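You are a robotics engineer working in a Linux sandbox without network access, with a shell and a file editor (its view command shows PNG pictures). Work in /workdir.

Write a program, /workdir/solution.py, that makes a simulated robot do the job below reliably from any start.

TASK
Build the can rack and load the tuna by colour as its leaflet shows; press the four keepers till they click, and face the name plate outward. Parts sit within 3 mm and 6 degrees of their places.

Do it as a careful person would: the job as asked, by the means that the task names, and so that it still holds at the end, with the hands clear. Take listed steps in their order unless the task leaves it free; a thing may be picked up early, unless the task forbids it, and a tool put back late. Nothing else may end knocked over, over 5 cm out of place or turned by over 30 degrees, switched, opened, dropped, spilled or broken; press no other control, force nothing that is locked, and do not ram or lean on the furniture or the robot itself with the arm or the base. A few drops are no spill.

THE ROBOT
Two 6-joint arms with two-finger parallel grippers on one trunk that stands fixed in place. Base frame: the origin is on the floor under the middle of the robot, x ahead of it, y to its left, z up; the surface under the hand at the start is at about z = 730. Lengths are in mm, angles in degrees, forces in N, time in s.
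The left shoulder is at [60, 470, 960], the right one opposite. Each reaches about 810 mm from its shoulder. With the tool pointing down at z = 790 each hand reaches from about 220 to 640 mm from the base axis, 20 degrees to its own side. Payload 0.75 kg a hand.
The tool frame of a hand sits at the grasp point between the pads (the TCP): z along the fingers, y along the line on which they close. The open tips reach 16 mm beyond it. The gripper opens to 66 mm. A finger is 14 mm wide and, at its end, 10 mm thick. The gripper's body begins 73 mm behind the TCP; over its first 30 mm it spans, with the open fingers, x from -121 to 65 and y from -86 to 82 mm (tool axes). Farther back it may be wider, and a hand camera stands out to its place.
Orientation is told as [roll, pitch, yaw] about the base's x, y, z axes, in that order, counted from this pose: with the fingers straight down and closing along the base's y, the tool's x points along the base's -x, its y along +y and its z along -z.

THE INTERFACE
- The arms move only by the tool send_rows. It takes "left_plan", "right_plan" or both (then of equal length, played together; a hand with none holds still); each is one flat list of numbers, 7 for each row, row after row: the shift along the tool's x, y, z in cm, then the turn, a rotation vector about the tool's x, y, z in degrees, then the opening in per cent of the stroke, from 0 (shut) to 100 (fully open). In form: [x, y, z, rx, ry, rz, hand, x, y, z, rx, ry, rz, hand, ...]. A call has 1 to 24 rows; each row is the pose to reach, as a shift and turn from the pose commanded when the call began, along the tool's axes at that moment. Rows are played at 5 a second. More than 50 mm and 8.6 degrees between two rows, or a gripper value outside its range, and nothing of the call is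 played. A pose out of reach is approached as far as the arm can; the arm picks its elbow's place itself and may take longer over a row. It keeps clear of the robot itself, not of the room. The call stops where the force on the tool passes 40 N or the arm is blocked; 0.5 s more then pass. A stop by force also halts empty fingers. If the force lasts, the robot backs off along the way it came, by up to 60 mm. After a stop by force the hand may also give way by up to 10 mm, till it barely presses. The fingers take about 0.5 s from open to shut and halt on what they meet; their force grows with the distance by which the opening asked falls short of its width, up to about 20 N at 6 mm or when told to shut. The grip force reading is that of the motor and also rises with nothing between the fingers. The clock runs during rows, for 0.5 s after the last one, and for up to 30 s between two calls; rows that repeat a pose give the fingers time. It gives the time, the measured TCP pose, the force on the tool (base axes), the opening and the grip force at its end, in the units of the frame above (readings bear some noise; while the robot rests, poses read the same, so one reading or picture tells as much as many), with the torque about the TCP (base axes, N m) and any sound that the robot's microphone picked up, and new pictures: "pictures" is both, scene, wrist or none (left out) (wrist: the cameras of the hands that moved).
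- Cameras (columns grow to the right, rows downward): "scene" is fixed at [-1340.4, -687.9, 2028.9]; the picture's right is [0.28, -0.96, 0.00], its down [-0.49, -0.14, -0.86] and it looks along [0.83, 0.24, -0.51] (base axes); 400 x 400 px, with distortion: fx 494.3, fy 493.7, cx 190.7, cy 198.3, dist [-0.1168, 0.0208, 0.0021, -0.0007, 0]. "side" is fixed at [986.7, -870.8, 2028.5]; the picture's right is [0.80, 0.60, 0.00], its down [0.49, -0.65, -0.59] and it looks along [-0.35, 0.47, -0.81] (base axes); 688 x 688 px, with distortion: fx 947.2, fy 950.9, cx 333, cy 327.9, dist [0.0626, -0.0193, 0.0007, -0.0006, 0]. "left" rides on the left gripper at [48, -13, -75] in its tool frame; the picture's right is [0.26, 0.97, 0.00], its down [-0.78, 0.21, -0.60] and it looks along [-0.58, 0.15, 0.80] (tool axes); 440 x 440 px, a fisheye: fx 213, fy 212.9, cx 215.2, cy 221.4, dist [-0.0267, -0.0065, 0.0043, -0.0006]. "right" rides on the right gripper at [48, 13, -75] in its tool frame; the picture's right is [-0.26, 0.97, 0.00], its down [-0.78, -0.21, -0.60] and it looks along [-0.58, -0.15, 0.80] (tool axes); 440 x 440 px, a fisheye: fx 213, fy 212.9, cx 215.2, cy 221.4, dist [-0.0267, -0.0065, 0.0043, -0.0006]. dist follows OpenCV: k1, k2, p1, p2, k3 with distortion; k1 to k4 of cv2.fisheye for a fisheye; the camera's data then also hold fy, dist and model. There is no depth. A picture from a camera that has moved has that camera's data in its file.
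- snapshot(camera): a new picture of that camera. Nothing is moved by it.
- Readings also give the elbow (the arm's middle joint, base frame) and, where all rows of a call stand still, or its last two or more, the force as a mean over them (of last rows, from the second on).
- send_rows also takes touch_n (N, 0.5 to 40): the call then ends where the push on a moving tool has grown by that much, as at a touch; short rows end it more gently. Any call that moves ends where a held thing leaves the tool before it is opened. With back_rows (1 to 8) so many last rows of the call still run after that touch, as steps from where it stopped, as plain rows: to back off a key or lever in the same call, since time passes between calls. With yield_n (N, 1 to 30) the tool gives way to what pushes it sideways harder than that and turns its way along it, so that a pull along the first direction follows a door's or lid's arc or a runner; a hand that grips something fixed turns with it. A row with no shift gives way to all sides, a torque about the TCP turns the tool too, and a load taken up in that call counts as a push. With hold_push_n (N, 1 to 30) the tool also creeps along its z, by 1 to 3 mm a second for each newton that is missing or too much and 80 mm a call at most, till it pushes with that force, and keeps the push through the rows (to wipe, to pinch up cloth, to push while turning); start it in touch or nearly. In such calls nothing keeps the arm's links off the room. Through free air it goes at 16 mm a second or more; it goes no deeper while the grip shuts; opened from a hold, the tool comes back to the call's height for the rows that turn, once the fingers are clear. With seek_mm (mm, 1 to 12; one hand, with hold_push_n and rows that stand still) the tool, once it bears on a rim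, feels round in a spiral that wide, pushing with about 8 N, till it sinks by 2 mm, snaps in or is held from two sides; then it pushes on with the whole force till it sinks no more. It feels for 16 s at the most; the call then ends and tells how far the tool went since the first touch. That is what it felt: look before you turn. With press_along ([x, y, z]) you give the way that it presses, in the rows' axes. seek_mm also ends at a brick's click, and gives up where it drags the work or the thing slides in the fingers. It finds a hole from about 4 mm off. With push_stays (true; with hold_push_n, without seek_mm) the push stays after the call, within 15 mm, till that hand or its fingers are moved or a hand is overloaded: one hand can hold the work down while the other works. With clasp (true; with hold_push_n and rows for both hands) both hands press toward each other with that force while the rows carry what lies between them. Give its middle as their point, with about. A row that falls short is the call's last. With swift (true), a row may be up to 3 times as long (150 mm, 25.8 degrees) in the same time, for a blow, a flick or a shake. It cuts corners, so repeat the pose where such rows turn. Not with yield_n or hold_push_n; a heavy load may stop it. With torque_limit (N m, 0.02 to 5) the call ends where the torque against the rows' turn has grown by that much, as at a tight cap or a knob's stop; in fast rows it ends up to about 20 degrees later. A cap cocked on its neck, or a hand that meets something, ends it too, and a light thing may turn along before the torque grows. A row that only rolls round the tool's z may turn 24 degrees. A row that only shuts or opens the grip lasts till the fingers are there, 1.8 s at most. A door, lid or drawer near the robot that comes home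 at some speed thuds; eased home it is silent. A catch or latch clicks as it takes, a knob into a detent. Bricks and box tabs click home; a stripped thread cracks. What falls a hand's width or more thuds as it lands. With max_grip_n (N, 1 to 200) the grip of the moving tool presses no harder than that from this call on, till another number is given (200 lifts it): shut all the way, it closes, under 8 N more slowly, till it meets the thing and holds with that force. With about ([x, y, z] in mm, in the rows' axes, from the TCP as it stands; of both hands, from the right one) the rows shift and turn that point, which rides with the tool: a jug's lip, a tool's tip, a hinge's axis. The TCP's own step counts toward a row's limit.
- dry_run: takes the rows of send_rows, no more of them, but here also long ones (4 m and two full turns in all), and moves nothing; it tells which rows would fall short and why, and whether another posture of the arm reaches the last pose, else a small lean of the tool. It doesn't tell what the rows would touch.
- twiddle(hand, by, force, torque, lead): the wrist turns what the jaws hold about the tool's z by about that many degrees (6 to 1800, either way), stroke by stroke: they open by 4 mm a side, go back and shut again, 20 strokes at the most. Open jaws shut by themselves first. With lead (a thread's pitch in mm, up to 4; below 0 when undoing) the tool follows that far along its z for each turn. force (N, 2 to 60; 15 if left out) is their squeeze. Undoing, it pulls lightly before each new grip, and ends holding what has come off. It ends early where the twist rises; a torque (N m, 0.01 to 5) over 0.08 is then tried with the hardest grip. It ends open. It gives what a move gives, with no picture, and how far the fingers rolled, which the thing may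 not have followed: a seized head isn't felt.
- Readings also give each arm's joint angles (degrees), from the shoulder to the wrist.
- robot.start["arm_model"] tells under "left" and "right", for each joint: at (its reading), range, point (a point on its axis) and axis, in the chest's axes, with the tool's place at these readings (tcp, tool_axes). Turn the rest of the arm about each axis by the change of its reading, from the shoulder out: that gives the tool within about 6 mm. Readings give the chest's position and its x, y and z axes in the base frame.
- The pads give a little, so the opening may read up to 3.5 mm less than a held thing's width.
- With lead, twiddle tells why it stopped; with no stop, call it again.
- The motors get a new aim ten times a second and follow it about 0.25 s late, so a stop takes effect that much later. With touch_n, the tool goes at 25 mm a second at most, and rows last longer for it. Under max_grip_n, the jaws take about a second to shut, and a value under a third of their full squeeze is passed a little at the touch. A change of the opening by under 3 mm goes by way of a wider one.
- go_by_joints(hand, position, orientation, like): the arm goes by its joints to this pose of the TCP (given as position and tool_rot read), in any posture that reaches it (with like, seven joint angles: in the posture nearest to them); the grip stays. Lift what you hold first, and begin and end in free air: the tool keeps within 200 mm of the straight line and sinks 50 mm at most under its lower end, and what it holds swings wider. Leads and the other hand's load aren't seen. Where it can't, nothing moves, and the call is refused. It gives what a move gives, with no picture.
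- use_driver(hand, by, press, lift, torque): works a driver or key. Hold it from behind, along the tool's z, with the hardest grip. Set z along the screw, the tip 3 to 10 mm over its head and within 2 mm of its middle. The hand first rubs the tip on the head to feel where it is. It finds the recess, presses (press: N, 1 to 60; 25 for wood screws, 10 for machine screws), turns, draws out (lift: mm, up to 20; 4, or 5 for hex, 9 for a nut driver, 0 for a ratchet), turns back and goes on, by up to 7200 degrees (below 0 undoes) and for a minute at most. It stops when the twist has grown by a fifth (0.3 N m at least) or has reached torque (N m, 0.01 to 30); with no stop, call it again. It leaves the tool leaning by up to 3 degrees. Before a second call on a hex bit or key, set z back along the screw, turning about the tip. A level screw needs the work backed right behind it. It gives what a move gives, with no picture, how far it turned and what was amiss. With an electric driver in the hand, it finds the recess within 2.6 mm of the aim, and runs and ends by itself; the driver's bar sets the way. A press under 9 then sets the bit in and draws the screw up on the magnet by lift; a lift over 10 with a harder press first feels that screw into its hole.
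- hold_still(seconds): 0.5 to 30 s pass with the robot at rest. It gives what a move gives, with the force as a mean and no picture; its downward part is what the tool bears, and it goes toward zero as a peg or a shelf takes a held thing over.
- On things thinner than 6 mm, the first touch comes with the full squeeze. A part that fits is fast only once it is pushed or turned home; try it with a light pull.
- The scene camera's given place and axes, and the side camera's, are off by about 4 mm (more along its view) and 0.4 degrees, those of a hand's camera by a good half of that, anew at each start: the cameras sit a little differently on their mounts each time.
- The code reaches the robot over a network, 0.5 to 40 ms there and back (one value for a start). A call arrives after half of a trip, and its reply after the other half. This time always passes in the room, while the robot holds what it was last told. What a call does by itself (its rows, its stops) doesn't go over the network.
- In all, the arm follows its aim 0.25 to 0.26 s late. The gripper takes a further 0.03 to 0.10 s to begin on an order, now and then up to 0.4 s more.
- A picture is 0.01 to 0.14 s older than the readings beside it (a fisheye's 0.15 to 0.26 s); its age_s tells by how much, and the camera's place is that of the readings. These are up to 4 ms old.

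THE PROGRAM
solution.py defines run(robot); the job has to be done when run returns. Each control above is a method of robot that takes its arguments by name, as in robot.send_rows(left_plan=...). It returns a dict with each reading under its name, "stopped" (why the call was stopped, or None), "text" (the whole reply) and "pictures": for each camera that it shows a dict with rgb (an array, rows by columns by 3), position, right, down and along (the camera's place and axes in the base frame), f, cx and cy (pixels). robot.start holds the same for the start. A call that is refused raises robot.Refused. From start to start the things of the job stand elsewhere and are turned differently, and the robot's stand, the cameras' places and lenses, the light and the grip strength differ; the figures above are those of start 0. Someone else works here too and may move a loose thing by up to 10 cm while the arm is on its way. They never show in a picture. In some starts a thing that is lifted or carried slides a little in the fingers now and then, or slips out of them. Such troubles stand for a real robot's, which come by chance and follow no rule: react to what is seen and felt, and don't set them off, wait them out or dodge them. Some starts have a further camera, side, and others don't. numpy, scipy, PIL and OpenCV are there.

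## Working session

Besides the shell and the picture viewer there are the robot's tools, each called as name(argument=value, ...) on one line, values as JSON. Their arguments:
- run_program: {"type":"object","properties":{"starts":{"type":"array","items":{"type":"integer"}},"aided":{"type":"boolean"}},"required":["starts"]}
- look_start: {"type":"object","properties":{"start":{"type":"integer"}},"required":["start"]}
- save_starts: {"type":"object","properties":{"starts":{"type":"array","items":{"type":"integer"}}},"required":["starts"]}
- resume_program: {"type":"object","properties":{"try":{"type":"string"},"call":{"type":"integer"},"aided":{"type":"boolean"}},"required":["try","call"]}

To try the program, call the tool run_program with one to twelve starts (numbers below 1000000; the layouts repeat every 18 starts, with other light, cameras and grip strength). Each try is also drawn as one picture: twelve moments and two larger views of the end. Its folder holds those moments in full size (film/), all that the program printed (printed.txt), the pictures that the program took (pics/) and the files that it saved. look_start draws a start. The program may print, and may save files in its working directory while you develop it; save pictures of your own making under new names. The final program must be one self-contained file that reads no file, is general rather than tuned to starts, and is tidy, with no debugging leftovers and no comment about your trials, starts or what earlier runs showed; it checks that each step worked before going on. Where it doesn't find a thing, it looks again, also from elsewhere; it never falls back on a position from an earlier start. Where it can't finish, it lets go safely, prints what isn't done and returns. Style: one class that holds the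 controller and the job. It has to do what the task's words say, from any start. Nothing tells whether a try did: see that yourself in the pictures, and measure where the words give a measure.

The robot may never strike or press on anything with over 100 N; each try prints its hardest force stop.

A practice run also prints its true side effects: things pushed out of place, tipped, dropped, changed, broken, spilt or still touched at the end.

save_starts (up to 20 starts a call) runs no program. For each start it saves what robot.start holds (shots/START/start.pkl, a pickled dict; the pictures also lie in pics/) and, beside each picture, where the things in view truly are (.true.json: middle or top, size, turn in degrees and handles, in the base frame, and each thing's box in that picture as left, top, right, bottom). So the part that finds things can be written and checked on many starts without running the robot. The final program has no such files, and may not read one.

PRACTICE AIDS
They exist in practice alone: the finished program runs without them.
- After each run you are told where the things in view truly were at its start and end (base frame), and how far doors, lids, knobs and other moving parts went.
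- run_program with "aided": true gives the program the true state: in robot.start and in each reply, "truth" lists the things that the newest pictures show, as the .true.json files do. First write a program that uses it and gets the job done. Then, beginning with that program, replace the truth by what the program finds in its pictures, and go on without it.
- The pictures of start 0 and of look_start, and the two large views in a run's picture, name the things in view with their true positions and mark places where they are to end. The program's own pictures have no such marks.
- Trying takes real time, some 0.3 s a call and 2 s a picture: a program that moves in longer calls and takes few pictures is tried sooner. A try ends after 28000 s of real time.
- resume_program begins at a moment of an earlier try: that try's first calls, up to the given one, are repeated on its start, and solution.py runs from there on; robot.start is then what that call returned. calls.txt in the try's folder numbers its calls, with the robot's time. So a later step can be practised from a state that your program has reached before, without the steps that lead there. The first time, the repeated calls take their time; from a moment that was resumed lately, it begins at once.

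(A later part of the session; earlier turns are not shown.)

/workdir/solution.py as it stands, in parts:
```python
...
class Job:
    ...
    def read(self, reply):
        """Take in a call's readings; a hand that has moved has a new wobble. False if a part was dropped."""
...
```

run_program(starts=[3612,3613,3614,3615,3616,3617])

```text
start 3612: the program ran to its end; ended at 1031 s after 520 calls; force stops 0; side effects: none; picture: runs/030_start3612/film.png
truly, at the start (base frame, mm): bamboo plinth middle [578.0, -58.0, 752.0], turned -90.0 degrees; stepped side middle [607.0, 224.0, 789.0], turned 180.0 degrees; stepped side middle [659.0, 223.0, 789.0], turned 180.0 degrees; collared rod middle [401.0, 224.0, 759.0], turned -90.0 degrees; collared rod middle [441.0, 224.0, 759.0], turned -90.0 degrees; collared rod middle [481.0, 224.0, 759.0], turned -90.0 degrees; collared rod middle [521.0, 224.0, 759.0], turned -90.0 degrees; small tuna can middle [415.0, -371.0, 778.0], turned 180.0 degrees; small tuna can middle [525.0, -309.0, 778.0], turned 180.0 degrees; small tuna can middle [415.0, -247.0, 778.0], turned 180.0 degrees; small tuna can middle [415.0, -433.0, 778.0], turned 180.0 degrees; small tuna can middle [525.0, -371.0, 778.0], turned 180.0 degrees; small tuna can middle [415.0, -309.0, 778.0], turned 180.0 degrees; small tuna can middle [525.0, -247.0, 778.0], turned 180.0 degrees; small tuna can middle [525.0, -433.0, 778.0], turned 180.0 degrees; name plate middle [417.0, -58.0, 764.0], turned -90.0 degrees
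truly, at the end (base frame, mm): bamboo plinth middle [578.0, -58.0, 752.0], turned -90.0 degrees; stepped side middle [582.0, -171.0, 793.0], turned -90.0 degrees; stepped side middle [582.0, 53.0, 793.0], turned -90.0 degrees; collared rod middle [646.0, -59.0, 830.0], turned 90.0 degrees; collared rod middle [597.0, -59.0, 830.0], turned -90.0 degrees; collared rod middle [519.0, -59.0, 785.0], turned -90.0 degrees; collared rod middle [568.0, -59.0, 785.0], turned -90.0 degrees; small tuna can middle [543.0, 16.0, 813.0], turned 0.0 degrees; small tuna can middle [543.0, -34.0, 813.0], turned 0.0 degrees; small tuna can middle [543.0, -133.0, 813.0], turned 0.0 degrees; small tuna can middle [543.0, -84.0, 813.0], turned 0.0 degrees; small tuna can middle [621.0, 18.0, 858.0], turned 180.0 degrees; small tuna can middle [621.0, -33.0, 858.0], turned 0.0 degrees; small tuna can middle [621.0, -134.0, 858.0], turned 0.0 degrees; small tuna can middle [621.0, -82.0, 858.0], turned 0.0 degrees; name plate middle [494.0, -58.0, 768.0], turned -90.0 degrees
The rack is built and loaded.

start 3613: the program ran to its end; ended at 998 s after 463 calls; force stops 0; side effects: none; picture: runs/030_start3613/film.png
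truly, at the start (base frame, mm): bamboo plinth middle [536.0, -105.0, 752.0], turned -90.0 degrees; stepped side middle [564.0, 177.0, 789.0], turned 180.0 degrees; stepped side middle [616.0, 177.0, 789.0], turned 180.0 degrees; collared rod middle [358.0, 177.0, 759.0], turned -90.0 degrees; collared rod middle [398.0, 177.0, 759.0], turned -90.0 degrees; collared rod middle [438.0, 177.0, 759.0], turned -90.0 degrees; collared rod middle [478.0, 177.0, 759.0], turned -90.0 degrees; small tuna can middle [374.0, -418.0, 778.0], turned 180.0 degrees; small tuna can middle [484.0, -356.0, 778.0], turned 180.0 degrees; small tuna can middle [374.0, -294.0, 778.0], turned 180.0 degrees; small tuna can middle [374.0, -480.0, 778.0], turned 180.0 degrees; small tuna can middle [484.0, -418.0, 778.0], turned 180.0 degrees; small tuna can middle [374.0, -356.0, 778.0], turned 180.0 degrees; small tuna can middle [484.0, -294.0, 778.0], turned 180.0 degrees; small tuna can middle [484.0, -480.0, 778.0], turned 180.0 degrees; name plate middle [375.0, -105.0, 764.0], turned -90.0 degrees
truly, at the end (base frame, mm): bamboo plinth middle [536.0, -105.0, 752.0], turned -90.0 degrees; stepped side middle [541.0, -217.0, 793.0], turned -90.0 degrees; stepped side middle [541.0, 7.0, 793.0], turned -90.0 degrees; collared rod middle [604.0, -105.0, 830.0], turned -90.0 degrees; collared rod middle [477.0, -105.0, 785.0], turned -90.0 degrees; collared rod middle [526.0, -105.0, 785.0], turned 90.0 degrees; collared rod middle [555.0, -105.0, 830.0], turned -90.0 degrees; small tuna can middle [502.0, -31.0, 813.0], turned 0.0 degrees; small tuna can middle [502.0, -81.0, 813.0], turned 0.0 degrees; small tuna can middle [501.0, -180.0, 813.0], turned -180.0 degrees; small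 tuna can middle [502.0, -130.0, 813.0], turned 180.0 degrees; small tuna can middle [580.0, -30.0, 858.0], turned 0.0 degrees; small tuna can middle [580.0, -80.0, 858.0], turned 0.0 degrees; small tuna can middle [580.0, -180.0, 858.0], turned 0.0 degrees; small tuna can middle [580.0, -130.0, 858.0], turned 0.0 degrees; name plate middle [452.0, -105.0, 768.0], turned -90.0 degrees
The rack is built and loaded.

start 3614: the program ran to its end; ended at 1046 s after 501 calls; force stops 0; side effects: none; picture: runs/030_start3614/film.png
truly, at the start (base frame, mm): bamboo plinth middle [484.0, 51.0, 752.0], turned -90.0 degrees; stepped side middle [511.0, 333.0, 789.0], turned -180.0 degrees; stepped side middle [563.0, 334.0, 789.0], turned -180.0 degrees; collared rod middle [305.0, 333.0, 759.0], turned -90.0 degrees; collared rod middle [345.0, 333.0, 759.0], turned -90.0 degrees; collared rod middle [385.0, 333.0, 759.0], turned -90.0 degrees; collared rod middle [425.0, 333.0, 759.0], turned -90.0 degrees; small tuna can middle [322.0, -262.0, 778.0], turned -180.0 degrees; small tuna can middle [432.0, -200.0, 778.0], turned -180.0 degrees; small tuna can middle [322.0, -138.0, 778.0], turned -180.0 degrees; small tuna can middle [323.0, -324.0, 778.0], turned -180.0 degrees; small tuna can middle [432.0, -262.0, 778.0], turned -180.0 degrees; small tuna can middle [322.0, -200.0, 778.0], turned -180.0 degrees; small tuna can middle [432.0, -138.0, 778.0], turned -180.0 degrees; small tuna can middle [433.0, -324.0, 778.0], turned -180.0 degrees; name plate middle [323.0, 51.0, 764.0], turned -90.0 degrees
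truly, at the end (base frame, mm): bamboo plinth middle [484.0, 51.0, 752.0], turned -90.0 degrees; stepped side middle [489.0, -61.0, 793.0], turned -90.0 degrees; stepped side middle [488.0, 163.0, 793.0], turned -90.0 degrees; collared rod middle [552.0, 52.0, 830.0], turned 90.0 degrees; collared rod middle [503.0, 50.0, 830.0], turned -90.0 degrees; collared rod middle [425.0, 50.0, 785.0], turned -90.0 degrees; collared rod middle [474.0, 50.0, 785.0], turned -90.0 degrees; small tuna can middle [449.0, 126.0, 813.0], turned 0.0 degrees; small tuna can middle [449.0, 76.0, 813.0], turned 0.0 degrees; small tuna can middle [450.0, -23.0, 813.0], turned 0.0 degrees; small tuna can middle [449.0, 27.0, 813.0], turned 0.0 degrees; small tuna can middle [527.0, 76.0, 858.0], turned 0.0 degrees; small tuna can middle [527.0, 126.0, 858.0], turned -180.0 degrees; small tuna can middle [528.0, -23.0, 858.0], turned 0.0 degrees; small tuna can middle [527.0, 26.0, 858.0], turned 0.0 degrees; name plate middle [400.0, 51.0, 768.0], turned -90.0 degrees
The rack is built and loaded.

start 3615: the program ran to its end; ended at 1131 s after 543 calls; force stops 0; side effects: none; picture: runs/030_start3615/film.png
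truly, at the start (base frame, mm): bamboo plinth middle [486.0, 45.0, 752.0], turned -90.0 degrees; stepped side middle [514.0, 327.0, 789.0], turned 180.0 degrees; stepped side middle [566.0, 327.0, 789.0], turned 180.0 degrees; collared rod middle [308.0, 327.0, 759.0], turned -90.0 degrees; collared rod middle [348.0, 327.0, 759.0], turned -90.0 degrees; collared rod middle [388.0, 327.0, 759.0], turned -90.0 degrees; collared rod middle [428.0, 327.0, 759.0], turned -90.0 degrees; small tuna can middle [324.0, -268.0, 778.0], turned 180.0 degrees; small tuna can middle [434.0, -206.0, 778.0], turned 180.0 degrees; small tuna can middle [324.0, -144.0, 778.0], turned 180.0 degrees; small tuna can middle [324.0, -330.0, 778.0], turned 180.0 degrees; small tuna can middle [434.0, -268.0, 778.0], turned 180.0 degrees; small tuna can middle [324.0, -206.0, 778.0], turned 180.0 degrees; small tuna can middle [434.0, -144.0, 778.0], turned 180.0 degrees; small tuna can middle [434.0, -330.0, 778.0], turned 180.0 degrees; name plate middle [325.0, 45.0, 764.0], turned -90.0 degrees
truly, at the end (base frame, mm): bamboo plinth middle [486.0, 45.0, 752.0], turned -90.0 degrees; stepped side middle [490.0, -67.0, 793.0], turned -90.0 degrees; stepped side middle [490.0, 157.0, 793.0], turned -90.0 degrees; collared rod middle [476.0, 45.0, 785.0], turned -90.0 degrees; collared rod middle [554.0, 45.0, 830.0], turned 90.0 degrees; collared rod middle [505.0, 45.0, 830.0], turned -90.0 degrees; collared rod middle [427.0, 44.0, 785.0], turned -90.0 degrees; small tuna can middle [451.0, 119.0, 813.0], turned 0.0 degrees; small tuna can middle [451.0, 71.0, 813.0], turned 0.0 degrees; small tuna can middle [451.0, 21.0, 813.0], turned 0.0 degrees; small tuna can middle [451.0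, -30.0, 813.0], turned 0.0 degrees; small tuna can middle [529.0, 71.0, 858.0], turned 0.0 degrees; small tuna can middle [529.0, 120.0, 858.0], turned -180.0 degrees; small tuna can middle [529.0, -30.0, 858.0], turned 0.0 degrees; small tuna can middle [529.0, 21.0, 858.0], turned 0.0 degrees; name plate middle [402.0, 45.0, 768.0], turned -90.0 degrees
The rack is built and loaded.

start 3616: the program ran to its end; ended at 1194 s after 623 calls; force stops 0; side effects: none; picture: runs/030_start3616/film.png
truly, at the start (base frame, mm): bamboo plinth middle [579.0, -45.0, 752.0], turned -91.0 degrees; stepped side middle [613.0, 236.0, 789.0], turned 179.0 degrees; stepped side middle [665.0, 235.0, 789.0], turned 179.0 degrees; collared rod middle [407.0, 241.0, 759.0], turned -91.0 degrees; collared rod middle [447.0, 240.0, 759.0], turned -91.0 degrees; collared rod middle [487.0, 239.0, 759.0], turned -91.0 degrees; collared rod middle [527.0, 238.0, 759.0], turned -91.0 degrees; small tuna can middle [410.0, -354.0, 778.0], turned 179.0 degrees; small tuna can middle [521.0, -295.0, 778.0], turned 179.0 degrees; small tuna can middle [413.0, -230.0, 778.0], turned 179.0 degrees; small tuna can middle [409.0, -416.0, 778.0], turned 179.0 degrees; small tuna can middle [520.0, -357.0, 778.0], turned 179.0 degrees; small tuna can middle [411.0, -292.0, 778.0], turned 179.0 degrees; small tuna can middle [523.0, -233.0, 778.0], turned 179.0 degrees; small tuna can middle [519.0, -419.0, 778.0], turned 179.0 degrees; name plate middle [418.0, -41.0, 764.0], turned -91.0 degrees
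truly, at the end (base frame, mm): bamboo plinth middle [579.0, -45.0, 752.0], turned -91.0 degrees; stepped side middle [581.0, -157.0, 793.0], turned -91.0 degrees; stepped side middle [585.0, 67.0, 793.0], turned -91.0 degrees; collared rod middle [646.0, -45.0, 830.0], turned 89.0 degrees; collared rod middle [597.0, -44.0, 830.0], turned -91.0 degrees; collared rod middle [568.0, -44.0, 785.0], turned -91.0 degrees; collared rod middle [519.0, -44.0, 785.0], turned -91.0 degrees; small tuna can middle [545.0, 31.0, 813.0], turned -1.0 degrees; small tuna can middle [544.0, -19.0, 813.0], turned -1.0 degrees; small tuna can middle [543.0, -119.0, 813.0], turned -1.0 degrees; small tuna can middle [544.0, -69.0, 813.0], turned -1.0 degrees; small tuna can middle [622.0, -21.0, 858.0], turned -1.0 degrees; small tuna can middle [623.0, 29.0, 858.0], turned 179.0 degrees; small tuna can middle [621.0, -121.0, 858.0], turned -1.0 degrees; small tuna can middle [621.0, -72.0, 858.0], turned -1.0 degrees; name plate middle [495.0, -44.0, 768.0], turned -91.0 degrees
The rack is built and loaded.

start 3617: the program ran to its end; ended at 1049 s after 490 calls; force stops 0; side effects: none; picture: runs/030_start3617/film.png
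truly, at the start (base frame, mm): bamboo plinth middle [536.0, -105.0, 752.0], turned -90.0 degrees; stepped side middle [564.0, 177.0, 789.0], turned -180.0 degrees; stepped side middle [616.0, 177.0, 789.0], turned -180.0 degrees; collared rod middle [358.0, 177.0, 759.0], turned -90.0 degrees; collared rod middle [398.0, 177.0, 759.0], turned -90.0 degrees; collared rod middle [438.0, 177.0, 759.0], turned -90.0 degrees; collared rod middle [478.0, 177.0, 759.0], turned -90.0 degrees; small tuna can middle [374.0, -418.0, 778.0], turned -180.0 degrees; small tuna can middle [484.0, -356.0, 778.0], turned -180.0 degrees; small tuna can middle [374.0, -294.0, 778.0], turned -180.0 degrees; small tuna can middle [374.0, -480.0, 778.0], turned -180.0 degrees; small tuna can middle [484.0, -418.0, 778.0], turned -180.0 degrees; small tuna can middle [374.0, -356.0, 778.0], turned -180.0 degrees; small tuna can middle [484.0, -294.0, 778.0], turned -180.0 degrees; small tuna can middle [484.0, -480.0, 778.0], turned -180.0 degrees; name plate middle [375.0, -105.0, 764.0], turned -90.0 degrees
truly, at the end (base frame, mm): bamboo plinth middle [536.0, -105.0, 752.0], turned -90.0 degrees; stepped side middle [541.0, -217.0, 793.0], turned -90.0 degrees; stepped side middle [539.0, 7.0, 793.0], turned -90.0 degrees; collared rod middle [604.0, -106.0, 830.0], turned -90.0 degrees; collared rod middle [477.0, -106.0, 785.0], turned -90.0 degrees; collared rod middle [526.0, -106.0, 785.0], turned -90.0 degrees; collared rod middle [555.0, -106.0, 830.0], turned -90.0 degrees; small tuna can middle [501.0, -31.0, 813.0], turned 0.0 degrees; small tuna can middle [501.0, -80.0, 813.0], turned 0.0 degrees; small tuna can middle [501.0, -130.0, 813.0], turned -180.0 degrees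; small tuna can middle [501.0, -180.0, 813.0], turned -180.0 degrees; small tuna can middle [579.0, -30.0, 858.0], turned 0.0 degrees; small tuna can middle [579.0, -80.0, 858.0], turned 0.0 degrees; small tuna can middle [579.0, -181.0, 858.0], turned 0.0 degrees; small tuna can middle [579.0, -132.0, 858.0], turned 0.0 degrees; name plate middle [452.0, -106.0, 768.0], turned -90.0 degrees
The rack is built and loaded.
```

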